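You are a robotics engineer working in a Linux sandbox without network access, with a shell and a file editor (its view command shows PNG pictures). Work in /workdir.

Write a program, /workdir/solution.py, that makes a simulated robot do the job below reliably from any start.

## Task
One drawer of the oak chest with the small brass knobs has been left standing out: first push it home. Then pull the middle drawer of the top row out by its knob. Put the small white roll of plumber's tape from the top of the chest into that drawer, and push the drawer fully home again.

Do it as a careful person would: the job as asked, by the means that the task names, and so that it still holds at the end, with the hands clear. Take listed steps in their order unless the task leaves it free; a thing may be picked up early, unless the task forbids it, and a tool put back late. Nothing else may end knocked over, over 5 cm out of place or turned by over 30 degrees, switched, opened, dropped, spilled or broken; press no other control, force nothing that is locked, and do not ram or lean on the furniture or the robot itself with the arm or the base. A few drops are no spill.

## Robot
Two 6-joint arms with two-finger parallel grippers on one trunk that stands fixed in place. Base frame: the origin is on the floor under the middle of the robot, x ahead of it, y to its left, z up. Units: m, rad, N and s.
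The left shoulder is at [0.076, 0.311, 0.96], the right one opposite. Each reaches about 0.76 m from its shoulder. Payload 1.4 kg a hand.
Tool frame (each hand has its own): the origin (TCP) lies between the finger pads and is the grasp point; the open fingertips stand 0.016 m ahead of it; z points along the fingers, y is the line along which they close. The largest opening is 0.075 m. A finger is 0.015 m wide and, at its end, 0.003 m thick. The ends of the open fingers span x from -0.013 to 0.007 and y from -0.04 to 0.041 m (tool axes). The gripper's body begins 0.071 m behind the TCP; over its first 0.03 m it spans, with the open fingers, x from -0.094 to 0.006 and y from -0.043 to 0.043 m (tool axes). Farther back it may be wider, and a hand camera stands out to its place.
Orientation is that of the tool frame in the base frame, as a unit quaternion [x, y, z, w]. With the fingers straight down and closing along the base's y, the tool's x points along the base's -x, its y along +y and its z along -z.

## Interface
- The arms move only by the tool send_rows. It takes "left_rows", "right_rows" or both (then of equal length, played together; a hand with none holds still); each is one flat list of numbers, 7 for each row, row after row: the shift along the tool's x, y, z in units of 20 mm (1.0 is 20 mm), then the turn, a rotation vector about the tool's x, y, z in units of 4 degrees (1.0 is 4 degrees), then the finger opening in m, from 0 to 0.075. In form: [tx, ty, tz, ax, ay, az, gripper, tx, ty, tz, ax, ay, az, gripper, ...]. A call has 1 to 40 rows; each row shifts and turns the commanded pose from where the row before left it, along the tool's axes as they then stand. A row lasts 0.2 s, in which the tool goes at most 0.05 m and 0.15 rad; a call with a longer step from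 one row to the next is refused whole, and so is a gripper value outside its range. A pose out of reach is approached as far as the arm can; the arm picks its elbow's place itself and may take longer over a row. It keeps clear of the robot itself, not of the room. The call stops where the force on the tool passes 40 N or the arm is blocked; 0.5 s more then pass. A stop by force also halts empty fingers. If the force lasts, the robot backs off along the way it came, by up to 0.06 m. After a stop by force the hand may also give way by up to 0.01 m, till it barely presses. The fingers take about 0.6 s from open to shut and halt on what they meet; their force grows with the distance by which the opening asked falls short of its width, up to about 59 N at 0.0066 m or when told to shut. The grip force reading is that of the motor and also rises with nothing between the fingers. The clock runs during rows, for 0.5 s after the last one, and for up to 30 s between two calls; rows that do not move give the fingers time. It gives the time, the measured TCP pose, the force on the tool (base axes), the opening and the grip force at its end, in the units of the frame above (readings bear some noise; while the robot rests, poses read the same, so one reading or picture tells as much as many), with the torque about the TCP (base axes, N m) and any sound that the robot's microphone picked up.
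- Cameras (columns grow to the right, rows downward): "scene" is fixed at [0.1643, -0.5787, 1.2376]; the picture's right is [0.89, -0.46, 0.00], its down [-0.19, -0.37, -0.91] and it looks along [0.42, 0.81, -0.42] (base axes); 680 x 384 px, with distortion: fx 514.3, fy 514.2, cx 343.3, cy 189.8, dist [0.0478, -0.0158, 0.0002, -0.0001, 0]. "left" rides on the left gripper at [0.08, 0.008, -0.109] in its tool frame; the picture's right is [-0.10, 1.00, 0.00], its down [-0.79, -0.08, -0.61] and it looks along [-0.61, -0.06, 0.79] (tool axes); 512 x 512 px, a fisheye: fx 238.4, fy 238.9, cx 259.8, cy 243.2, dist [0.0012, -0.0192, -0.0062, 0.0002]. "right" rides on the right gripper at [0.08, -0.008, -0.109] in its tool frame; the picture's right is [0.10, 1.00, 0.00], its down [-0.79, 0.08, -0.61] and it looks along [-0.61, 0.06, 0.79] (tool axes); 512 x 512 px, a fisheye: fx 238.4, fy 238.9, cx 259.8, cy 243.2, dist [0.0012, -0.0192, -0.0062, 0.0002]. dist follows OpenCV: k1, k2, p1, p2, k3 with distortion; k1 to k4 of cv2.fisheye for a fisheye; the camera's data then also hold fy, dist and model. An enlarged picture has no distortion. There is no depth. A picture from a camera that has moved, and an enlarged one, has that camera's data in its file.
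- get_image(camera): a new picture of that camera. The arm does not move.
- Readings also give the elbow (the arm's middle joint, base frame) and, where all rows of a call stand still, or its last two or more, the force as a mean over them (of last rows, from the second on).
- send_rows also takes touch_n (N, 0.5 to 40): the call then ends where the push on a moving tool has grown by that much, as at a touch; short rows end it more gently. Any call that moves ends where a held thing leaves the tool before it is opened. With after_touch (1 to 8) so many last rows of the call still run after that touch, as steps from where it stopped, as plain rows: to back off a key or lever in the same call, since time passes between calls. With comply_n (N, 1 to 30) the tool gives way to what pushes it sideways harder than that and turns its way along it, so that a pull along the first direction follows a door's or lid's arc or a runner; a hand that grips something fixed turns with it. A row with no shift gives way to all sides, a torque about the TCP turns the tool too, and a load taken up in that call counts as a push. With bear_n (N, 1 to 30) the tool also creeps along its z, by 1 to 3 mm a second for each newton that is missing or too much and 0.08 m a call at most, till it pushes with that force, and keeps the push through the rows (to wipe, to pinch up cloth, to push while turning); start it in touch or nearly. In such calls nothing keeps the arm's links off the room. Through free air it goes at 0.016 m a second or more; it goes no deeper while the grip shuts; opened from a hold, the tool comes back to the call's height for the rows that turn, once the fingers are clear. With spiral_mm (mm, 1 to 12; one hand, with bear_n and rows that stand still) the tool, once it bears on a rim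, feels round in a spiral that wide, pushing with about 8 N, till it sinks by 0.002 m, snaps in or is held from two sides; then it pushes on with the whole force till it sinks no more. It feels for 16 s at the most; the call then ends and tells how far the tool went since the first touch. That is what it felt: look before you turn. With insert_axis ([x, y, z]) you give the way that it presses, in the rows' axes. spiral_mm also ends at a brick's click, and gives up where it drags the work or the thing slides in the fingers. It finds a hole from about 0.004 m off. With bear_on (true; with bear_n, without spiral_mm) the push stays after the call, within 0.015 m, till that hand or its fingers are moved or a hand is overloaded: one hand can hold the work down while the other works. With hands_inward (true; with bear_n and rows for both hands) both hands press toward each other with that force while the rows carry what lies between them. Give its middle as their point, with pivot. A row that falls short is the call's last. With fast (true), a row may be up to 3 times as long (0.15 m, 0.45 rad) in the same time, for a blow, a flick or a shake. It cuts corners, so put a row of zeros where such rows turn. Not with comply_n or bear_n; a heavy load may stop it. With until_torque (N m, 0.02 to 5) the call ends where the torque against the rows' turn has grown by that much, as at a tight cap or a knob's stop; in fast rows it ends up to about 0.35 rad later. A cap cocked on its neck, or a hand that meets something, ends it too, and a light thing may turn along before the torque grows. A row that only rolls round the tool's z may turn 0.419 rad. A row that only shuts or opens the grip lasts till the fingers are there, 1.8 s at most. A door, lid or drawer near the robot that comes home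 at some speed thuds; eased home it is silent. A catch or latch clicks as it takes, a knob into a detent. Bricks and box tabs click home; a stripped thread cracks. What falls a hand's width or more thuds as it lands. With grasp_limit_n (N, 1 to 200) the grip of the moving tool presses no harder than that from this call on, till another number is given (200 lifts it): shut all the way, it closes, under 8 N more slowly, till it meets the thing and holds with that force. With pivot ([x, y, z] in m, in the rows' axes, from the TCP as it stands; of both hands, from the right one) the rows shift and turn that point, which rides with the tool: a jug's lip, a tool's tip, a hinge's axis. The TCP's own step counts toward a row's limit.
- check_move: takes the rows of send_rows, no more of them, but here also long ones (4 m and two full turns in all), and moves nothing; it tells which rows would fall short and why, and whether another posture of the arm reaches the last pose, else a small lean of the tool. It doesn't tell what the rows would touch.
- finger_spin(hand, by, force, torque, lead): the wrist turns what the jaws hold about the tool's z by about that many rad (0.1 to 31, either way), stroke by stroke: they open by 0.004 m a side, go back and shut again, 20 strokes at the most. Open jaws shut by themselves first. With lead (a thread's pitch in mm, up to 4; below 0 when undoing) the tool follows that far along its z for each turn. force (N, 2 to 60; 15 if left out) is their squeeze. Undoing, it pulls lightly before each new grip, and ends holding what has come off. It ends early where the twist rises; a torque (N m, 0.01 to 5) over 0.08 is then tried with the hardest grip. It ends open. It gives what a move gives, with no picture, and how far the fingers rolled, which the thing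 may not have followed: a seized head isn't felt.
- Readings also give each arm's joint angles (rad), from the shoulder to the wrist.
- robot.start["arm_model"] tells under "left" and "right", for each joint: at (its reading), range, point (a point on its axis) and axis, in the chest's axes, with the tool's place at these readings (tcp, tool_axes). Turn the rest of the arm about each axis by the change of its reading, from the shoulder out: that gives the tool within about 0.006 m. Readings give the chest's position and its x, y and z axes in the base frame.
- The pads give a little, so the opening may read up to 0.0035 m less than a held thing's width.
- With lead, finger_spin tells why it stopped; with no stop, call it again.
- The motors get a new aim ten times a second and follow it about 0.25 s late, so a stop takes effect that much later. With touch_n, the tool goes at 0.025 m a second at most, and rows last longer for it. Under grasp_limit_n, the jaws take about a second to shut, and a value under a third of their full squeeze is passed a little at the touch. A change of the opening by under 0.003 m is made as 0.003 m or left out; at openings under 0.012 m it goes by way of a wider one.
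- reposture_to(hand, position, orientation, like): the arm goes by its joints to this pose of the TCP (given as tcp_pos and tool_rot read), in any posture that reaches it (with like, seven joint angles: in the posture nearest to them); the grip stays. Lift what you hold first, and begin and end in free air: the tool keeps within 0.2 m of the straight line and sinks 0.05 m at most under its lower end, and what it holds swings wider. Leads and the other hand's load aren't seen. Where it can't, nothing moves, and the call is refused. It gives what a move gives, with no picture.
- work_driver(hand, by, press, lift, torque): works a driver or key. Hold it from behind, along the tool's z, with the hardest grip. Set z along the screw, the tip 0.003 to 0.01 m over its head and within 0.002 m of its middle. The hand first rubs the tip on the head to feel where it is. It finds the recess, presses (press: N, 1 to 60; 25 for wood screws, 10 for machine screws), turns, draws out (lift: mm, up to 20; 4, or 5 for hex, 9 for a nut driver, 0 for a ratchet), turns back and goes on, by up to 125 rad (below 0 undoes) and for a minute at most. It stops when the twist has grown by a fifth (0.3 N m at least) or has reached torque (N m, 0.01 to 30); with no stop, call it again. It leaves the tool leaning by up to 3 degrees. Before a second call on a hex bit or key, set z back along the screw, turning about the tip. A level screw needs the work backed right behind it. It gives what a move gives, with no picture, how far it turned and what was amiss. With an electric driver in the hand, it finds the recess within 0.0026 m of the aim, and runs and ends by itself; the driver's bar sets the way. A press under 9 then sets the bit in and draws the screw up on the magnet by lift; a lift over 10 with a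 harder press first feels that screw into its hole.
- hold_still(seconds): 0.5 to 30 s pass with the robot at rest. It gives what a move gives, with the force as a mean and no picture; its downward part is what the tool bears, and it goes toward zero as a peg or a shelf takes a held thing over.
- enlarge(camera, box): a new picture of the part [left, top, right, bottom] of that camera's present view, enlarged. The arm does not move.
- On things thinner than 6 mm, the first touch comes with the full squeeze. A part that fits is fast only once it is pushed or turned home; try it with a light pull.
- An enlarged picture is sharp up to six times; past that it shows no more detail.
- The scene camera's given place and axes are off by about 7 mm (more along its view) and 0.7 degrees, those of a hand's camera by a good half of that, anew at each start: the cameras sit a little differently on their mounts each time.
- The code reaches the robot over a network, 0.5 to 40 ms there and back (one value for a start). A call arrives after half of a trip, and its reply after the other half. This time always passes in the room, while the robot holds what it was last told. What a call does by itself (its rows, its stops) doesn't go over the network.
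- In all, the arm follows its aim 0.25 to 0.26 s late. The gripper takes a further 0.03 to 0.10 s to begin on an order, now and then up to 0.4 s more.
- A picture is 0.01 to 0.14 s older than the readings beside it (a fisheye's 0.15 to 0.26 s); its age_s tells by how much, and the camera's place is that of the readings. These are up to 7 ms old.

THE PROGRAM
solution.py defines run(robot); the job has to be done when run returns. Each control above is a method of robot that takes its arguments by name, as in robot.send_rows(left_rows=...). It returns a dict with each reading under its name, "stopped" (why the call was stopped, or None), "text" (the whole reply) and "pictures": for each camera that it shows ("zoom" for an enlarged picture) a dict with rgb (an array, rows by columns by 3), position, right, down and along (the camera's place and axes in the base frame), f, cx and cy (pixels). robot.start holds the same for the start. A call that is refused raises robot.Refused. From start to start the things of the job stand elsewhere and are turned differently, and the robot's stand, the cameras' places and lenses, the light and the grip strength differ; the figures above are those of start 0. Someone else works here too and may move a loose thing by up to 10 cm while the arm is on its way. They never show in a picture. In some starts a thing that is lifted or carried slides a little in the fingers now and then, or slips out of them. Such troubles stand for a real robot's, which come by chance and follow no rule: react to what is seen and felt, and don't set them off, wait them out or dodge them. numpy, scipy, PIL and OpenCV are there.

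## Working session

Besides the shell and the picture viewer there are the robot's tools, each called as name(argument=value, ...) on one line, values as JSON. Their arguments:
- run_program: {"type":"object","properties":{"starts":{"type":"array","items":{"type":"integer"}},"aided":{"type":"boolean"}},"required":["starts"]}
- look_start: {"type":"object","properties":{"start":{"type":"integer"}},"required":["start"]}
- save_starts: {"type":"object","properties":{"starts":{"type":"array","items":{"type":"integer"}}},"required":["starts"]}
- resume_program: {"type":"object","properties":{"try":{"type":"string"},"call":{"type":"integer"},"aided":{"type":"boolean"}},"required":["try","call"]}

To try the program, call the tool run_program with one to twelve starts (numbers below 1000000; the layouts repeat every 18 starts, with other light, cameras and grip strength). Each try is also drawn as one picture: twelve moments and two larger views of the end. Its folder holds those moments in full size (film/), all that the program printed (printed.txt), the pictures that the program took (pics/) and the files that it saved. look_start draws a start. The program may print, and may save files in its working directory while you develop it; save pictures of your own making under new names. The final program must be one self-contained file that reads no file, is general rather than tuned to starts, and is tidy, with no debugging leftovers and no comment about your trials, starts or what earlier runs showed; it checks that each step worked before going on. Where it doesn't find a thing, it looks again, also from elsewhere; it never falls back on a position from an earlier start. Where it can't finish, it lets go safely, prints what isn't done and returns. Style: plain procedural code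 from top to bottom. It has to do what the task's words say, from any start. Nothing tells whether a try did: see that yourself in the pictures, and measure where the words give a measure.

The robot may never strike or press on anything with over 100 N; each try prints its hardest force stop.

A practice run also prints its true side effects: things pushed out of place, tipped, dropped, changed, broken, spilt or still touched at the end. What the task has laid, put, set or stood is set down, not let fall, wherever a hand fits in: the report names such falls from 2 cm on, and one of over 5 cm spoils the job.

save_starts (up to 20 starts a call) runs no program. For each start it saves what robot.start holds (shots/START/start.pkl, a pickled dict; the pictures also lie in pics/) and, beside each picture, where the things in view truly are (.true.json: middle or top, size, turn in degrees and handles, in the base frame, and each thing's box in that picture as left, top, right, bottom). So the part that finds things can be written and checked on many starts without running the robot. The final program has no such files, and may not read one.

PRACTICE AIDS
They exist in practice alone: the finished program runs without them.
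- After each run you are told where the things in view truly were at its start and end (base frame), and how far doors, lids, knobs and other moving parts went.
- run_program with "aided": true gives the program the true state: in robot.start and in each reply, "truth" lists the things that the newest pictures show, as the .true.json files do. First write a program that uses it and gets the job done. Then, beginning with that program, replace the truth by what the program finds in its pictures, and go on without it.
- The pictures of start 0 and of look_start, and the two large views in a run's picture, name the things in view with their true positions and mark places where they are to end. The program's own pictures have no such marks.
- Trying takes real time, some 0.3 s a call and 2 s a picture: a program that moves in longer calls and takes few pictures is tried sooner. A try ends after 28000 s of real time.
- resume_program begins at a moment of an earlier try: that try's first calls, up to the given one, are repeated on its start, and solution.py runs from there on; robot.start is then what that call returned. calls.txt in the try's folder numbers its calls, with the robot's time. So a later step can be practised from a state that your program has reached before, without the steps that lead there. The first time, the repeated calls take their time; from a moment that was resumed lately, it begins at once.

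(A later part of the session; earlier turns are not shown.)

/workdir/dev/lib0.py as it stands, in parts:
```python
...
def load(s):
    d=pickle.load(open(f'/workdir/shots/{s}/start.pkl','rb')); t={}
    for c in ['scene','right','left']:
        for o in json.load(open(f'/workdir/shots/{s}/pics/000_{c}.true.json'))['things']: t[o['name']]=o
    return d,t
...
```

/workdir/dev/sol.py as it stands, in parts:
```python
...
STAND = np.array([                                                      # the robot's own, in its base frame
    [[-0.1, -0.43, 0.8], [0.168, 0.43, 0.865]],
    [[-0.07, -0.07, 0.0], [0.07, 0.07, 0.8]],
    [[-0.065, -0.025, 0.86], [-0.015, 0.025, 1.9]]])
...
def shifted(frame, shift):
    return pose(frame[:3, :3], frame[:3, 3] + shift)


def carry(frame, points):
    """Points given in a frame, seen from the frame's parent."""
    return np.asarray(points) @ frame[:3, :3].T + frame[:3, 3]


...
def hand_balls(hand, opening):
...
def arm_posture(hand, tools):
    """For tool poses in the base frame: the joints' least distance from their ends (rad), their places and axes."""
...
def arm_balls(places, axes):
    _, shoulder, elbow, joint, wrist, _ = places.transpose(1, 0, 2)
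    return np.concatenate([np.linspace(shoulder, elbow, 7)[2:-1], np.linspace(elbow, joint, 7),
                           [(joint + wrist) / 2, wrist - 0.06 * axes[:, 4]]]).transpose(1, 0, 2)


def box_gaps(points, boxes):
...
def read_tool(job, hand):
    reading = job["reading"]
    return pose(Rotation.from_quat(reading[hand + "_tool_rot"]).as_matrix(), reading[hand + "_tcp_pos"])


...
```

```bash
cd /workdir && cat > dev/show.sh <<'EOF'
# compact view of a debug log
python - "$@" <<'P'
import sys,re
t=open(sys.argv[1]+'/debug.txt').read()
t=re.sub(r'\s*\n\s+miss',' miss',t); t=re.sub(r'\n\s+look (left|right)',' look',t); t=re.sub(r'  -> (search|fit)_tape.*\n','',t)
t=re.sub(r' +',' ',t).replace('[ ','[').replace(' ]',']').replace(' rows','')
print(t)
P
EOF
sh dev/show.sh runs/011_start13 | cut -c1-170
```

```text
start elb 0.12 cou 0.0 TAPE [148. -78. 866.] tilt 0
 #1 get_image elb 0.12 cou 0.0 TAPE [148. -78. 866.] tilt 0 look labels 12 used [0.1 0. -0. 0. 0. -0.]
 -> find_open_drawer 0
== push_home 0
 -> plan_push right <[-137.1 157. 784.8] h-0 t70 r0> <[-17.1 157. 784.8] h-0 t70 r0>
== travel right <[-185.1 157. 784.8] h-0 t70 r0>
 #2 5.1 r 12 <[-185.6 153.8 781.7] h0 t70 r-1> w0.0 F[-1.8 -4.3 2.1] miss [-0.5 -3.2 -3.2 -0.9 -0.2 0.] slack 0.25
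 #3 get_image elb 0.12 cou 0.0 TAPE [148. -78. 866.] tilt 0 look labels 10 used [9.1 -6.2 -4.9 -2.2 0.4 -0.]
 #4 7.2 r 4 <[-144.9 158.9 787.7] h-0 t70 r0> w0.0 F[-2.6 -3.1 2.5] miss [0.1 1.9 2.9 0.2 -0.4 -0.4] slack 0.30
 #5 10.4 r 11 <[-45.6 160.9 784.6] h1 t69 r-1> w0.0 F[-9.1 -5.4 2.8] miss [-8.5 3.9 -0.3 -0.5 0.7 0.6] slack 0.36
 #6 12.9 r 8 <[-25.4 160.7 784.] h1 t70 r0> w0.0 F[-8.6 -6. 3.1] miss [-2.3 3.7 -0.9 0.1 0.4 0.6] slack 0.31
 #7 15.0 r 6 <[-19.4 161.3 783.2] h1 t70 r-0> w0.0 F[-9.3 -5.4 3.7] miss [0. 0.6 -0.7 -0.1 0.1 -0.1] slack 0.29
 #8 17.1 r 6 <[-16.1 161.2 782.5] h1 t69 r-1> w0.0 F[-11.9 -8.3 4.5] miss [-2.7 -0.1 -0.7 -1.2 0.9 -0.] slack 0.26
 #9 19.3 r 6 <[-15.4 161.8 781.8] h1 t68 r-3> w0.0 F[-15.5 -7.5 6.3] miss [-5.4 0.6 -0.7 -1.6 1.1 0.3] slack 0.23
 #10 21.4 r 6 <[-15.2 162.8 780.6] h1 t67 r-4> w0.0 F[-17.9 -9.8 6.4] miss [-5.7 1. -1.2 -1.3 0.5 0.3] slack 0.21
 #11 23.1 r 4 <[-62.3 156. 780.3] h-0 t69 r-1> w0.0 F[4. 4.4 -1.7] miss [22.9 -6.9 -0.3 3.3 -2.1 -1.2] slack 0.41
 #12 24.5 r 2 <[-84.8 163.6 781.6] h1 t68 r-3> w0.0 F[3.7 5.1 -2.4] miss [0.4 0.8 1. 0.8 -0.5 0.] slack 0.41
 #13 get_image elb -0.0 cou 0.0 TAPE [148. -78. 866.] tilt 0 look labels 6 used [0.7 -0.7 -2. -0.5 0.2 0.6]
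 -> measure_drawer 0.0000
== pull_out 
 -> plan_pull right <[-26. 0. 768.] h-0 t60 r0> 0.1900
== travel right <[-86. 0. 768.] h-0 t60 r0>
 #14 27.3 r 6 <[-91. -5.8 770.7] h-1 t59 r-0> w50.4 F[3.1 2.9 -3.2] miss [-5. -5.8 2.7 -0.4 0.6 -0.6] slack 0.68
 #15 28.4 r 1 <[-88.2 -2. 772.7] h0 t60 r-0> w50.4 F[-3.5 -1.3 2.6] miss [-2.2 -2. 4.7 -0.1 -0. 0.1] slack 0.69
 #16 29.6 r 1 <[-86.4 -0.8 766.3] h-0 t60 r-0> w50.4 F[-2.8 -2.4 2.3] miss [-0.4 -0.8 -1.7 -0.3 0.2 -0.] slack 0.69
 #17 get_image elb -0.0 cou 0.0 TAPE [148. -78. 866.] tilt 0 look labels 11 used [0.1 2. 1.7 0.2 0.1 0.5]
 #18 31.7 r 4 <[-54.5 -0.5 767.1] h-0 t60 r-0> w50.4 F[-4. -1.6 2.1] miss [1.5 -0.5 -0.9 -0.1 -0.1 -0.2] slack 0.69
 #19 33.2 r 3 <[-24.6 -0.2 768.1] h-0 t60 r-0> w50.4 F[-3.8 -2.5 2.3] miss [1.4 -0.2 0.1 -0.1 -0.2 -0.2] slack 0.62
 #20 get_image elb -0.0 cou 0.0 TAPE [148. -78. 866.] tilt 0 look labels 7 used [-0.8 1.9 1.2 0.2 0.1 0.4]
 #21 34.7 r 1 <[-24.7 -1.1 768.1] h-0 t60 r0> w50.4 F[0.2 -0.7 2.1] miss [1.3 -1.1 0.1 0.1 0.1 -0.2] slack 0.62
 #22 36.4 r 3 <[-24.2 -0.6 767.5] h-0 t60 r0> w23.2 F[-0.4 -0.1 1.2] 
 #23 41.2 r 19 <[-208.6 2. 768.3] h-1 t60 r1> w23.2 F[6.5 2.1 -6.1] miss [5.6 2.6 0.8 0.5 -0.1 -0.3] slack 0.50
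 #24 42.3 r 1 <[-213.4 1.9 768.1] h-1 t60 r1> w23.2 F[7.1 1.9 -6.1] miss [0.7 -0.1 -0.2 -0. -0.2 -0.] slack 0.49
 #25 43.4 r 1 <[-211.7 0. 767.4] h-1 t60 r1> w23.2 F[-4. -4.4 4.1] miss [-4.5 -1.9 -0.7 -0.2 0.2 -0.3] slack 0.49
 #26 45.6 r 3 <[-211.9 0.2 767.7] h-1 t60 r1> w50.1 F[-0.5 0.2 0.2] 
 #27 47.7 r 6 <[-241.5 0.6 818.9] h-1 t60 r-0> w50.1 F[1.8 1.2 -2.9] miss [0.3 0.3 -0.7 -0.9 0.6 0.3] slack 0.43
 #28 get_image elb -0.0 cou 0.1866 TAPE [148.4 -78. 866.] tilt 0 look labels 12 used [0.5 -0.9 -0.1 -0.1 -0.2 0.1]
 -> measure_drawer 0.1870
 -> plan_pull right <[-213. 0. 768.] h-0 t60 r0> 0.1900
== put_tape_away 
 #29 get_image elb -0.0 cou 0.1866 TAPE [148.4 -78. 866.] tilt 0 look labels 12 used [0. -0.1 -0. -0. -0. 0.]
== travel right <[-25.2 7.1 991.9] h-0 t45 r0>
 #30 52.8 r 13 <[-24.1 4. 993.7] h-1 t45 r0> w75.0 F[-7. -5.2 -3.7] miss [1.1 -3.1 1.8 0.1 0.3 -0.5] slack 0.18
 #31 get_image elb -0.0 cou 0.1866 TAPE [148.4 -78. 866.] tilt 0 look labels 3 used [-3. 2.1 2.1 0.2 0.2 0.1]
 -> find_tape [145. -76. 860.]
 -> plan_grasp None None
== drag_nearer [145. -76. 860.]
 -> plan_drag right <[133.8 -80.1 873.7] h110 t48 r-48> [-80. -49. 0.]
== travel right <[68. -104. 963.7] h110 t48 r-48>
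 #32 57.6 r 17 <[56.4 -119.2 946.1] h109 t46 r-46> w75.0 F[2.7 1.4 0.] miss [-11.6 -15.2 -17.6 0.3 2.8 0.4] slack 0.43
 #33 59.2 r 3 <[67. -104. 961.1] h111 t47 r-47> w75.0 F[-5.4 -1.6 -0.5] miss [-1.1 -0. -2.6 -0.5 0.4 0.2] slack 0.40
 #34 get_image elb -0.0 cou 0.1866 TAPE [148.4 -78. 866.] tilt 0 look labels 0 UNUSED [0. 0. 0. 0. 0. 0.]
 #35 enlarge elb -0.0 cou 0.1866 TAPE [148.4 -78. 866.] tilt 0
 -> sight_tape [154.4 -79.3 860.6]
 #36 61.9 r 8 <[134.2 -86.9 934.8] h109 t48 r-48> w75.0 F[-10.3 -2.1 -1.7] miss [0.4 -0.1 0.5 0.4 -0.2 -0.2] slack 0.08
 #37 get_image elb -0.0 cou 0.1866 TAPE [149.4 1. 866.] tilt 0 look labels 0 UNUSED [0. 0. 0. 0. 0. 0.]
 #38 enlarge elb -0.0 cou 0.1866 TAPE [149.4 1. 866.] tilt 0
 #39 get_image elb -0.0 cou 0.1866 TAPE [149.4 1. 866.] tilt 0 look labels 0 UNUSED [0. 0. 0. 0. 0. 0.]
 -> find_tape [157. -4. 860.]
 -> plan_grasp None None
== drag_nearer [157. -4. 860.]
 -> plan_drag right <[143.7 -4. 871.9] h-90 t56 r56> [-107. -46. 0.]
== travel right <[73.7 -4. 961.9] h-90 t56 r56>
 #40 70.2 r 33 <[72.9 -29.9 954.5] h-89 t54 r54> w75.0 F[-3.7 -0.7 0.3] miss [-0.9 -25.9 -7.5 -1. 2.3 -0.4] slack 0.29
 #41 71.8 r 3 <[75. -3.3 961.7] h-90 t56 r56> w75.0 F[-4.6 -2. -0.2] miss [1.2 0.7 -0.3 0.2 0.3 -0.1] slack 0.26
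 #42 get_image elb -0.0 cou 0.1866 TAPE [149.4 1. 866.] tilt 0 look labels 0 UNUSED [0. 0. 0. 0. 0. 0.]
 #43 enlarge elb -0.0 cou 0.1866 TAPE [149.4 1. 866.] tilt 0
 -> sight_tape [153.3 4.7 860.4]
 #44 74.3 r 7 <[132.6 4.3 935.3] h-91 t56 r56> w75.0 F[-9.3 -3.6 -0.1] miss [2.5 -0.4 3. 0.6 -0.5 -0.2] slack 0.12
 #45 75.4 r 1 <[132.2 6.9 936.4] h-90 t57 r57> w75.0 F[4. 1.9 -0.9] miss [2.2 2.2 4.1 0.1 -0.6 0.2] slack 0.12
 #46 76.5 r 1 <[129.1 2.4 923.6] h-90 t55 r55> w75.0 F[-0.7 0. -2.5] miss [-0.9 -2.3 -8.7 -0.4 0.8 -0.1] slack 0.13
 #47 77.7 r 1 <[128.6 4.7 926.8] h-90 t55 r55> w75.0 F[-1.3 -0.1 -2.8] miss [-1.4 -0. -5.5 -0. 0.7 0.4] slack 0.13
 #48 get_image elb -0.0 cou 0.1866 TAPE [149.4 1. 866.] tilt 0 look labels 0 UNUSED [0. 0. 0. 0. 0. 0.]
 #49 enlarge elb -0.0 cou 0.1866 TAPE [149.4 1. 866.] tilt 0
 -> sight_tape [154. 3.7 861.7]
 #50 79.8 r 3 <[129. 6.1 933.] h-90 t56 r56> w0.0 F[6.1 1.8 -0.9] 
 #51 81.7 r 5 <[139.9 1.9 892.9] h-90 t56 r56> w0.0 F[-8.7 -3.5 -0.2] miss [-0.9 -1.8 -0.7 -0.1 0.2 -0.2] slack 0.12
 #52 82.8 r 1 <[139.1 5.4 893.4] h-90 t56 r56> w0.0 F[-8.3 -3.5 0.] miss [-1.6 1.7 -0.2 -0. 0. 0.2] slack 0.11
 #53 84.0 r 1 <[142.6 3.6 895.1] h-90 t56 r56> w0.0 F[-4.7 -1.9 0.1] miss [1.9 -0.1 1.5 0.2 -0.2 0.] slack 0.10
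 #54 85.1 r 1 <[140.9 4.8 888.8] h-90 t56 r56> w0.0 F[10.3 4.1 -1.6] miss [0.2 1.1 -4.8 -0.1 0.2 0.1] slack 0.10
 #55 86.6 r 3 <[142.2 2.8 877.2] h-90 t57 r57> w0.0 F[-2.8 -0.5 1.8] miss [1.5 -0.9 3.6 0.2 -0.6 -0.1] slack 0.13
 #56 87.8 r 1 <[142.7 4.5 877.] h-91 t56 r56> w0.0 F[-8.7 -3.2 0.9] miss [1.9 0.8 3.3 0.4 -0.5 0.] slack 0.12
 #57 88.9 r 1 <[142.3 5.5 877.7] h-90 t57 r57> w0.0 F[3.4 1.3 -0.5] miss [1.5 1.8 4.1 -0. -0.7 0.2] slack 0.12
 #58 90.0 r 1 <[142.6 3.2 877.5] h-90 t57 r57> w0.0 F[8.9 3.8 0.3] miss [1.9 -0.5 3.9 0.3 -0.7 -0.] slack 0.13
 #59 93.9 r 15 <[35.3 -40.3 880.5] h-91 t57 r57> w0.0 F[4.6 2.5 -1.2] miss [1.6 2. 6.8 0.6 -0.8 0.1] slack 0.29
 #60 96.1 r 6 <[32.2 -40.9 930.9] h-89 t55 r55> w0.0 F[2.6 1.8 -1.7] miss [-3.1 -0.6 -9.6 -0.9 1.8 0.] slack 0.29
 #61 97.4 r 2 <[33.3 -41.4 937.2] h-90 t56 r56> w0.0 F[5. 2.1 -1.2] miss [-2. -1.1 -3.3 -0.3 0.9 0.1] slack 0.29
 #62 get_image elb -0.0 cou 0.1866 TAPE [54.4 -39. 866.] tilt 0 look labels 2 used [-3. -0.5 -1.1 0.1 0.1 0.1]
 -> find_tape [55. -37. 860.]
 -> plan_release <[-59.5 -22.7 761.] h80 t31 r-10> 0.7282
 -> plan_grasp right <[49.8 -38.9 877.6] h20 t42 r0>
== take_tape right <[49.8 -38.9 877.6] h20 t42 r0> [55. -37. 860.]
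== travel right <[-16. -62.8 937.6] h20 t42 r0>
 #63 103.5 r 17 <[-24.9 -74.5 932.2] h20 t42 r1> w75.0 F[-6.3 -2.7 -0.9] miss [-8.9 -11.6 -5.4 1.1 0.8 0.2] slack 0.45
 #64 104.8 r 2 <[-16.7 -63.4 937.] h20 t42 r0> w75.0 F[-5.1 -3.4 -1.2] miss [-0.8 -0.6 -0.5 0.1 0.1 0.3] slack 0.41
 #65 get_image elb -0.0 cou 0.1866 TAPE [54.4 -39. 866.] tilt 0 look labels 1 used [-1.7 -0.7 2. 0.2 0.2 -0.2]
 #66 enlarge elb -0.0 cou 0.1866 TAPE [54.4 -39. 866.] tilt 0
 -> sight_tape [54.5 -39.3 859.6]
 #67 107.5 r 7 <[44.3 -46.2 906.] h20 t42 r-0> w75.0 F[-9.1 -3.9 -0.8] miss [4.4 -1.6 -1.2 -0.3 -0.2 0.2] slack 0.18
 #68 108.6 r 1 <[40. -44.9 898.8] h20 t41 r-0> w75.0 F[5.2 0.9 -1.3] miss [0. -0.3 -8.4 -0.6 0.6 -0.2] slack 0.19
 #69 109.8 r 1 <[39.7 -45.9 909.9] h20 t42 r-0> w75.0 F[7.4 3.3 1.] miss [-0.3 -1.2 2.7 -0. -0.2 -0.3] slack 0.20
 #70 110.9 r 1 <[38.3 -43.9 908.7] h20 t42 r-0> w75.0 F[-3.7 -1.7 -0.3] miss [-1.7 0.7 1.5 -0.1 0. 0.3] slack 0.20
 #71 get_image elb -0.0 cou 0.1866 TAPE [54.4 -39. 866.] tilt 0 look labels 1 used [-0.3 0.8 1. 0.2 0. -0.1]
 #72 enlarge elb -0.0 cou 0.1866 TAPE [54.4 -39. 866.] tilt 0
 -> sight_tape [56.5 -37. 858.6]
 #73 112.9 r 4 <[52.2 -41. 898.8] h20 t42 r-0> w75.0 F[-8. -3.9 -1.4] miss [0.9 -2.1 2.7 -0.3 -0.3 -0.2] slack 0.14
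 #74 114.0 r 1 <[50.9 -37.8 897.2] h20 t42 r0> w75.0 F[-7.4 -3.2 -0.7] miss [-0.4 1. 1.1 0.1 -0. 0.2] slack 0.14
 #75 115.7 r 4 <[50.9 -40.8 875.2] h20 t42 r-0> w75.0 F[-1.2 -0.6 1.5] miss [-0.4 -1.9 -1. -0.1 0.2 -0.4] slack 0.18
 #76 116.9 r 1 <[52.5 -36.4 877.] h20 t42 r0> w75.0 F[-8.8 -4.2 0.5] miss [1.2 2.4 0.8 0.4 -0.3 0.3] slack 0.18
 #77 118.0 r 1 <[52.3 -40.1 875.4] h20 t42 r-0> w75.0 F[-5.5 -2.3 -0.6] miss [0.9 -1.3 -0.7 -0.2 -0.3 -0.3] slack 0.18
 #78 120.5 r 3 <[52.5 -40.7 875.3] h20 t42 r-0> w51.0 F[2.9 1.4 1.2] 
 #79 122.3 r 4 <[48.7 -36.6 908.2] h20 t41 r0> w50.4 F[-8.1 -3.4 -1.8] miss [-2.6 2.3 -2.9 0.1 0.6 0.1] slack 0.10
 -> take_tape True
== set_into_drawer right
 -> plan_release <[-57.7 -22.7 760.6] h70 t31 r-10> 0.7258
== travel right <[-57.7 -22.7 919.6] h70 t31 r-10> 0.0800
 #80 126.4 r 9 <[-66.9 -22.7 916.] h70 t31 r-9> w50.4 F[6.4 1.3 0.6] miss [-9.2 -0.1 -3.6 0.4 0.8 0.2] slack 0.37
 #81 127.5 r 1 <[-61.3 -23.4 924.5] h70 t32 r-10> w50.4 F[-5.5 -2.3 -0.6] miss [-3.6 -0.8 4.9 0.2 0. -0.1] slack 0.35
 #82 128.7 r 1 <[-58.1 -23.2 915.5] h70 t31 r-10> w50.4 F[-4.2 -0.6 -0.2] miss [-0.4 -0.5 -4.1 -0.2 0.4 0.2] slack 0.34
 #83 get_image elb -0.0 cou 0.1866 TAPE [-60.6 -23. 907.] tilt 14 look labels 0 UNUSED [0. 0. 0. 0. 0. 0.]
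 #84 130.1 r 1 <[-57.7 -21.7 916.6] h70 t31 r-10> w50.4 F[-0.2 -0.3 -1.1] miss [0. 1. -2.9 -0.2 0.2 0.3] slack 0.34
 #85 131.3 r 1 <[-57.9 -23. 916.5] h70 t31 r-10> w50.4 F[4.8 2.4 1.6] miss [-0.2 -0.3 -3. -0.2 0.2 -0.] slack 0.34
 #86 132.4 r 1 <[-58.5 -23.2 918.3] h70 t31 r-10> w50.4 F[0.5 -0.1 -1.7] miss [-0.8 -0.5 -1.3 -0.1 0.4 0.] slack 0.34
 #87 134.1 r 4 <[-58.4 -22.4 884.5] h70 t31 r-10> w50.4 F[0.8 0.2 1.5] miss [-0.7 0.2 2.7 -0.1 -0.1 -0.3] slack 0.40
 #88 136.1 r 5 <[-58.9 -22.7 844.8] h70 t32 r-10> w50.4 F[-0.3 -0.6 1.5] miss [-1.2 -0. 0.7 0.1 -0. -0.] slack 0.45
 #89 137.8 r 4 <[-58.7 -23.7 805.] h70 t31 r-10> w50.4 F[-0.4 2. 2.2] miss [-1. -1. -1.3 -0.2 0. 0.1] slack 0.48
 #90 139.5 r 4 <[-59.2 -22.5 766.9] h70 t31 r-10> w50.4 F[0.5 0.6 2.] miss [-1.5 0.2 -1.7 -0.3 0.3 0.1] slack 0.49
 #91 141.2 r 4 <[-57.8 -22.5 756.2] h70 t32 r-10> w50.4 F[-3.3 -1.3 4.1] miss [-0.1 0.2 3.6 0. -0.1 0.] slack 0.50
== let_go right 0.0600 0.1634
 #92 143.2 r 3 <[-56.1 -21.8 757.6] h70 t32 r-10> w60.2 F[-0.4 -0.2 -0.4] 
 #93 144.7 r 3 <[-58.5 -22.5 780.] h70 t31 r-9> w60.2 F[-0.6 -0.2 -1.9] miss [-2.4 -0.7 -10.2 -0.1 1.1 -0.] slack 0.48
 #94 146.5 r 4 <[-55.3 -20.2 825.2] h70 t32 r-11> w60.2 F[-0.2 -1.1 -1.7] miss [0.8 1.6 2.3 0.4 -0.3 0.1] slack 0.46
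 #95 148.0 r 3 <[-55.3 -22.9 855.6] h70 t32 r-11> w60.2 F[-0.5 0.6 -1.8] miss [0.7 -1.1 0. 0.1 -0.3 -0.1] slack 0.44
 #96 149.6 r 3 <[-55.2 -21.5 893.3] h70 t32 r-11> w60.2 F[0.2 -0.5 -2.5] miss [0.9 0.3 5. -0.1 -0.3 0.] slack 0.38
 #97 151.1 r 3 <[-55.5 -22.3 923.7] h70 t32 r-10> w60.2 F[-0.2 -0.4 -2.2] miss [0.5 -0.5 2.7 0.2 -0.1 -0.5] slack 0.34
 #98 get_image elb -0.0 cou 0.1866 TAPE [-56.6 -23. 742.] tilt 0 look labels 1 used [-1.4 0.6 -0.5 0. 0.1 0.]
 -> find_tape [-54. -24. 736.]
== push_home 1
 -> plan_push right <[-204. -60. 784.8] h-0 t70 r0> <[-17.1 -60. 784.8] h-0 t70 r0>
== travel right <[-246.7 -60. 804.8] h-0 t70 r0>
 #99 156.2 r 16 <[-239.4 -62.7 812.3] h-1 t70 r-2> w0.0 F[0.6 0.7 0.8] miss [7.3 -2.7 7.4 -1.8 0.5 -0.7] slack 0.33
 #100 157.6 r 2 <[-246.6 -61.7 805.7] h-0 t70 r-0> w0.0 F[0.4 -1.3 3.7] miss [0.1 -1.7 0.9 -0.2 -0.3 -0.2] slack 0.30
 #101 get_image elb -0.0 cou 0.1866 TAPE [-56.6 -23. 742.] tilt 0 look labels 9 used [1.5 0.5 0.4 -0.1 -0.1 0.2]
 #102 159.7 r 4 <[-211.7 -58.2 787.1] h-0 t70 r0> w0.0 F[-2.6 0.7 3.1] miss [0.3 1.8 2.3 0.4 -0.5 -0.1] slack 0.28
 #103 164.3 r 18 <[-43.7 -59.6 780.8] h1 t69 r0> w0.0 F[-8.6 -1.3 4.5] miss [-6.9 0.4 -4. 0.1 1.2 1.] slack 0.61
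 #104 166.8 r 8 <[-26.5 -59.5 779.8] h0 t69 r-0> w0.0 F[-8.5 -1.1 6.] miss [-3.5 0.5 -5. -0.5 1.3 0.] slack 0.67
 #105 168.9 r 6 <[-20.5 -59.4 779.7] h0 t68 r-0> w0.0 F[-8.8 -1.6 4.5] miss [0.1 0.1 -0.1 -0. 0.3 0.2] slack 0.69
 #106 171.1 r 6 <[-17.6 -59.3 777.7] h0 t68 r-1> w0.0 F[-13.2 -2.7 5.6] miss [-3.1 0.1 -2. -0.3 0.9 0.] slack 0.72
 #107 173.2 r 6 <[-17.3 -58.7 772.4] h1 t66 r-2> w0.0 F[-14.7 -2.1 7.] miss [-5.7 0.6 -5.3 -0.8 1.3 0.5] slack 0.72
 #108 175.3 r 6 <[-17. -58.1 766.4] h1 t65 r-2> w0.0 F[-16.4 -3.9 6.1] miss [-5.7 0.5 -6. -0.9 1.7 0.5] slack 0.71
 #109 177.1 r 4 <[-72. -63.6 771.4] h0 t67 r-1> w0.0 F[2. 0.8 -3.6] miss [15. -5.5 4.9 1.1 -2.5 -1.3] slack 0.59
 #110 178.2 r 1 <[-83.9 -56.6 768.3] h2 t66 r-2> w0.0 F[2.7 1. -2.7] miss [3.1 1.6 1.9 0.6 -1.1 0.2] slack 0.61
 #111 get_image elb -0.0 cou -0.0 TAPE [130. -23. 742.] tilt 0 look labels 8 used [0.6 -0.9 -0.1 0.1 0. 0.1]
== travel right <[-106.2 7.1 971.] h-0 t30 r0>
 #112 181.2 r 8 <[-102.9 7.8 975.] h-1 t30 r0> w0.0 F[-6.7 -5.6 -2.4] miss [3.2 0.7 3.9 0.4 0.2 -0.7] slack 0.23
 #113 182.3 r 1 <[-105.7 6.9 968.2] h-0 t30 r-0> w0.0 F[4.9 4.1 1.5] miss [0.5 -0.1 -2.9 -0.3 0.3 -0.1] slack 0.26
 #114 get_image elb -0.0 cou -0.0 TAPE [130. -23. 742.] tilt 0 look labels 18 used [-0.1 -0.1 0.4 0.1 0. -0.2]
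 -> measure_drawer 0.0002
== travel right <[-323.4 -426.7 1025.5] h-31 t14 r0>
 #115 187.2 r 17 <[-322.2 -418. 1025.4] h-31 t14 r2> w0.0 F[-1.9 2.9 -1.9] miss [1.1 8.7 -0.1 1.3 -1.3 0.1] slack 0.27
 #116 188.3 r 1 <[-323.2 -426.3 1025.] h-31 t13 r0> w0.0 F[-1.2 2.2 -2.3] miss [0.1 0.4 -0.5 0.4 0.1 0.1] slack 0.26
```

```bash
cd /workdir && sleep 1; sh dev/show.sh runs/011_start1 | cut -c1-370
```

```text
start elb 0.12 cou 0.0 TAPE [103. 165. 866.] tilt 0
 #1 get_image elb 0.12 cou 0.0 TAPE [103. 165. 866.] tilt 0 look labels 14 used [-0.3 -0. 0.1 -0. -0. -0.]
 -> find_open_drawer 0
== push_home 0
 -> plan_push right <[-132.1 144.9 804.8] h45 t70 r-0> <[-12.1 144.9 804.8] h45 t70 r-0>
== travel right <[-173.5 124.9 813.8] h45 t70 r-0>
 #2 7.2 r 18 <[-176.4 124.4 811.] h45 t69 r0> w0.0 F[0.3 -1.3 2.2] miss [-2.8 -0.5 -2.8 -0.8 0.8 -0.2] slack 0.23
 #3 get_image elb 0.12 cou 0.0 TAPE [103. 165. 866.] tilt 0 look labels 4 used [-0.4 -5. -2.6 -0.7 0.5 0.5]
 #4 9.5 r 5 <[-138.3 147.3 806.8] h45 t71 r0> w0.0 F[-2.2 -1.3 2.6] miss [1.7 2.4 1.9 0.7 -0.2 -0.2] slack 0.26
 #5 12.7 r 11 <[-64.4 156.2 791.4] h51 t67 r3> w0.0 F[-9.5 -2.8 3.7] miss [-32.3 11.3 -13.4 -0.2 4.8 6.1] slack 0.50
 #6 17.1 r 17 <[-39.6 154.4 791.4] h49 t67 r2> w0.0 F[-10.8 1.2 3.] miss [-21.5 9.5 -13.5 -0.7 3.4 4.3] slack 0.53
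 #7 19.2 r 6 <[-32.1 154.3 791.2] h49 t67 r2> w0.0 F[-10.7 1.1 2.5] miss [1.5 -0.1 -0.1 0. 0.1 -0.6] slack 0.55
 #8 21.4 r 6 <[-25.2 154.2 791.1] h49 t67 r2> w0.0 F[-11.3 -0.1 2.5] miss [0.9 -0.1 -0.1 0.1 0. -0.1] slack 0.56
 #9 23.5 r 6 <[-20.3 153.5 791.3] h49 t67 r2> w0.0 F[-10.9 1.6 1.5] miss [-1.1 -0.7 0.3 0. 0.4 0.4] slack 0.58
 #10 25.7 r 6 <[-14.4 153.1 791.3] h50 t67 r3> w0.0 F[-10.5 1.4 2.1] miss [-0.1 -0.4 -0.1 0.2 0.4 0.6] slack 0.60
 #11 27.8 r 6 <[-10.7 152.3 791.6] h50 t67 r3> w0.0 F[-11.2 1.5 2.1] miss [-2.3 -0.8 0.3 0. 0.4 0.2] slack 0.62
 #12 30.0 r 6 <[-5.9 151.7 791.5] h50 t66 r4> w0.0 F[-12.4 0.2 2.4] miss [-1.2 -0.6 -0. 0. 0.7 0.7] slack 0.65
 #13 32.1 r 6 <[-5.3 151.3 791.5] h52 t66 r5> w0.0 F[-14.8 -1.3 3.7] miss [-5.4 -0.4 -0. 0.5 0.8 1.2] slack 0.66
 #14 34.3 r 6 <[-4.8 150.8 791.3] h52 t66 r5> w0.0 F[-20. -3.1 4.2] miss [-5.5 -0.5 -0.2 0. 0.5 0.8] slack 0.67
 #15 36.0 r 4 <[-14.1 131.1 805.] h41 t71 r-1> w0.0 F[3.6 0.7 -2.7] miss [60.7 -19.7 13.8 -0.5 -7.8 -11.3] slack 0.45
 #16 37.8 r 4 <[-73.7 151.2 792.3] h52 t67 r5> w0.0 F[2. 1.1 -2.6] miss [1.1 0.4 1.1 0.3 -1.1 -0.3] slack 0.48
 #17 get_image elb -0.0 cou 0.0 TAPE [103. 165. 866.] tilt 0 look labels 3 used [-1.1 -1.6 -1.3 -0.3 0.3 0.4]
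 -> measure_drawer 0.0000
== pull_out 
 -> plan_pull right <[-26. 0. 768.] h20 t55 r0> 0.1322
== travel right <[-78. -30. 768.] h20 t55 r0>
 #18 40.8 r 7 <[-76.4 -31.1 767.6] h20 t55 r-0> w49.6 F[0.7 0.3 -2.6] miss [1.6 -1.1 -0.4 -0.4 -0.3 -0.5] slack 0.34
 #19 get_image elb -0.0 cou 0.0 TAPE [103. 165. 866.] tilt 0 look labels 10 used [0.5 1.4 1.2 0.3 0. 0.5]
 #20 42.8 r 3 <[-49.6 -13.6 769.6] h20 t55 r-0> w49.6 F[-1.9 -1.5 2.] miss [2.4 1.4 1.6 0. -0.5 -0.3] slack 0.46
 #21 44.4 r 3 <[-26.5 -1.2 768.5] h20 t55 r-0> w49.6 F[-3.1 -0.9 2.] miss [-0.5 -1.2 0.5 -0.1 -0.1 -0.1] slack 0.58
 #22 get_image elb -0.0 cou -0.0 TAPE [103. 165. 866.] tilt 0 look labels 6 used [-0.7 1.4 1.3 0.1 0. 0.3]
 #23 45.9 r 1 <[-27.2 0.4 769.] h20 t55 r0> w49.6 F[-5. -1.4 3.2] miss [-1.2 0.4 1. 0.1 0.1 0.1] slack 0.58
 #24 47.8 r 3 <[-25.4 -1.9 767.1] h20 t55 r-0> w23.4 F[-3.5 -1.5 2.6] 
 #25 51.6 r 14 <[-150.2 -0.6 767.2] h19 t56 r-0> w23.4 F[7. 3.1 -8.5] miss [7.3 1.4 0.1 0.2 -0.4 -0.3] slack 0.19
 #26 52.7 r 1 <[-156.9 -0.5 767.2] h19 t55 r-0> w23.4 F[7. 2.1 -10.2] miss [0.6 0. -0. -0. 0.1 0.] slack 0.18
 #27 53.9 r 1 <[-155.1 -2.2 766.9] h20 t55 r0> w23.4 F[-4.9 -1.1 1.2] miss [-6.1 -1.7 -0.3 -0.1 0.6 0.3] slack 0.18
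 #28 56.1 r 3 <[-157.5 1.7 766.8] h20 t55 r1> w50.2 F[-1.1 -0.7 -0.2] 
 #29 57.0 r 6 <[-157.3 -10.1 775.4] h20 t54 r-0> w50.2 F[0.1 2.1 -7.] ["right hand out of reach, approached as far as the arm can: row 2 (row 2: the arm would meet the robot's body; short by 0.006 m and 0.0 rad)"] miss [-13.2 18.3 -41.6 -1.3 0.7 0.1] slack 0.16
 #30 57.8 r 5 <[-157. -11.1 776.] h20 t54 r-0> w50.2 F[-0.6 1.6 -3.8] ["right hand out of reach, approached as far as the arm can: row 1 (row 1: the arm would meet the robot's body; short by 0.01 m and 0.0 rad)"] miss [-13. 17.2 -40.9 -1.2 0.6 -0.1] slack 0.16
 #31 get_image elb -0.0 cou 0.1298 TAPE [103.2 165. 866.] tilt 0 look labels 11 used [-0.3 0. 0.4 -0. -0. 0.3]
== travel right <[-239.3 5.8 969.1] h-0 t30 r0>
```

View /workdir/runs/011_start1/film.png

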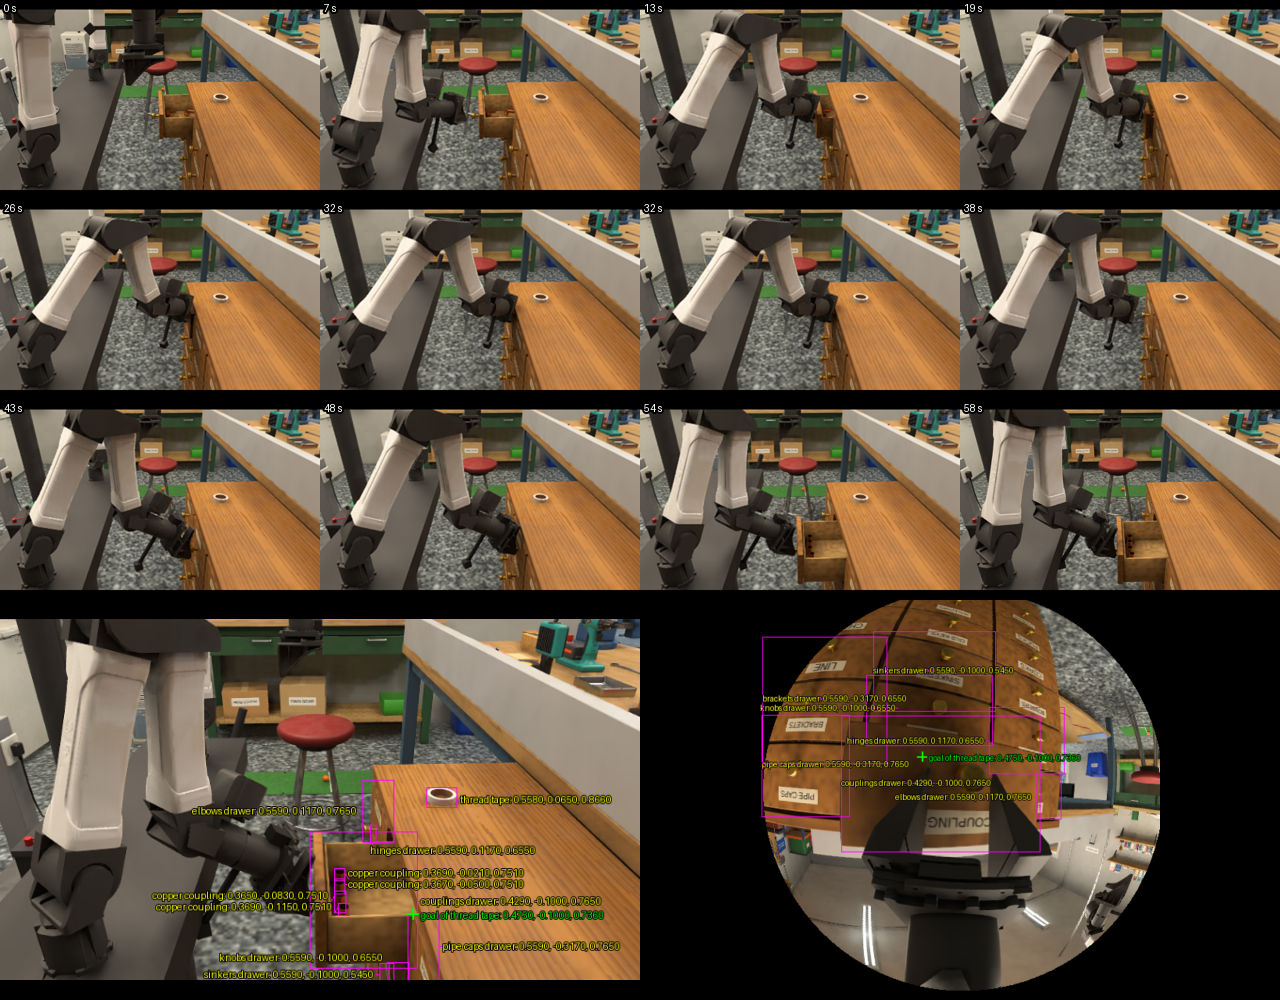

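```bash
cd /workdir/dev && cat > t18.py <<'EOF'
from sol import *
import pickle
np.set_printoptions(precision=3,suppress=True,linewidth=200)
L=pickle.load(open('../runs/011_start1/looks.pkl','rb')); r=L[-1][-1]; job=dict(reading=r)
T=read_tool(job,'right'); print(T, r['text'])
for d in ([0,0,0],[0.004,-0.01,0.016],[0.013,-0.03,0.05]):
    t=shifted(T,np.array(d)); b=hand_balls('right',0.05); P=carry(t,b[:,:3]); g=box_gaps(P,STAND)-b[:,3]; i=g.argmin(); print('hand',g[i],b[i],P[i])
    A=arm_balls(*arm_posture('right',t[None])[1:])[0]; g=box_gaps(A,STAND)-0.036; i=g.argmin(); print('arm',g[i],i,A[i])
EOF
python t18.py; cat ../runs/011_start1/calls.txt | tail -4 | cut -c1-600; ls ../runs/00[3-6]*; head -c 1500 ../runs/004_start2/printed.txt
```

```text
[[-0.548 -0.363  0.754  0.296]
 [-0.204  0.932  0.301 -0.105]
 [-0.811  0.011 -0.584  0.777]
 [ 0.     0.     0.     1.   ]] time_s: 57.8
left_tcp_pos: [0.2602, 0.4632, 1.0254]
left_tool_rot: [-0.001, 1.0, 0.006, 0.0]
left_contact_force: [0.1, 0.1, 0.5]
left_wrist_torque: [0.01, 0.0, -0.01]
left_gripper_width: 0.0749
left_gripper_force: 0.1
left_joint angles: [-0.583, 0.089, 0.0, 1.552, 1.494, 1.581, -0.581]
left_elbow: [0.0959, 0.324, 1.223]
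right_tcp_pos: [0.2963, -0.1048, 0.7774]
right_tool_rot: [-0.162, 0.875, 0.089, 0.447]
right_contact_force: [-0.6, 1.6, -3.8]
right_wrist_torque: [0.08, -0.08, -0.01]
right_gripper_width: 0.0502
right_gripper_force: 0.0
right_joint angles: [0.852, 0.361, 0.0, 2.885, -0.993, 1.95, 0.304]
right_elbow: [0.134, -0.215, 1.2071]
right hand out of reach, approached as far as the arm can: row 1 (row 1: the arm would meet the robot's body; short by 0.01 m and 0.0 rad)
right joints allow a turn about the tool's z of: [0.0, 0.0]
chest position: [0.0001, 0.0, 0.96]
chest axes: [[1.0, 0.0, 0.0], [0.0, 1.0, 0.0], [0.0, 0.0, 1.0]]
hand 0.0026687027770340207 [ 0.068 -0.008 -0.121  0.005] [ 0.171 -0.163  0.793]
arm 0.03301064017502749 11 [ 0.176 -0.167  0.934]
hand -0.009298675368822881 [ 0.085 -0.008 -0.118  0.016] [ 0.168 -0.175  0.793]
arm 0.048913575880071135 11 [ 0.179 -0.177  0.949]
hand -0.007288396947175771 [ 0.085 -0.008 -0.118  0.016] [ 0.177 -0.195  0.827]
arm 0.0829214230565248 11 [ 0.185 -0.195  0.983]
28 56.1 s send_rows
29 57.0 s send_rows
30 57.8 s send_rows
31 57.8 s get_image
../runs/003_start14:
calls.txt
film
film.png
out.pkl
pics
printed.txt
solution.py

../runs/004_start2:
calls.txt
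film
film.png
log.pkl
pics
printed.txt
solution.py

../runs/005_start32:
calls.txt
film
film.png
pics
printed.txt
solution.py

../runs/006_start27:
calls.txt
film
film.png
log.pkl
pics
printed.txt
solution.py
t 0.8 goal [ 0.3972 -0.3025  0.8843] err [ 0.     -0.0003  0.    ] [0. 0. 0.] dq [-0.0001 -0.0003 -0.0006  0.0015  0.0012 -0.0002] fk [-0.0001  0.0001  0.0003] F [-0.1, 0.1, 1.0] None []
t 1.5 goal [ 0.3972 -0.3025  0.8843] err [ 0.     -0.0003  0.    ] [0. 0. 0.] dq [-0.0001 -0.0003 -0.0006  0.0015  0.0012 -0.0002] fk [-0.0001  0.0001  0.0003] F [-0.1, 1.0, 0.3] None []
t 3.2 goal [ 0.381 -0.15   0.868] err [-0.0015 -0.0009 -0.0022] [-0.2  0.9  0.4] dq [-0.0023  0.0099 -0.005   0.0094 -0.006  -0.0083] fk [ 0.0001  0.0001 -0.0001] F [1.2, 0.2, 0.6] None []
    drift [-0.0005  0.     -0.0007]
t 5.7 goal [ 0.431 -0.05   0.818] err [-0.0037 -0.0045  0.0008] [0.  0.6 0.3] dq [-0.0053 -0.0177  0.0192  0.0022 -0.0108 -0.0065] fk [0.0001 0.0005 0.0003] F [-3.9, -4.2, 1.8] None []
    drift [0. 0. 0.]
t 7.4 goal [ 0.431 -0.05   0.818] err [-0.0037 -0.0045  0.0008] [0.  0.6 0.3] dq [-0.0053 -0.0177  0.0192  0.0022 -0.0128 -0.0065] fk [-0.0001  0.0008  0.0003] F [-3.2, -2.8, 1.2] None []
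t 8.2 goal [ 0.431 -0.05   0.818] err [-0.0037 -0.0045  0.0008] [0.  0.6 0.3] dq [-0.0053 -0.0177  0.0192  0.0022 -0.0128 -0.0065] fk [-0.0001  0.0008  0.0003] F [-2.4, -3.7, 0.5] None []
t 9.3 goal [ 0.481 -0.05   0.768] err [-0.0013  0.005   0.005 ] [ 0.6 -0.3  0.4] dq [ 0.0095 -0.0135  0.0016  0.0036 -0.0008  0.0047] fk [-0.0002  0.0001  0.0003] F [-1.2, 0.2, 2.4] None []
    drift [ 0.0001 -0.0002  0.    ]
t 11.2 goal [ 0.531 -0.05   0.768] err [-0.0017  0.0016  0.0052] [ 0.3 -0.8 -0.1] dq [ 0.0062
```

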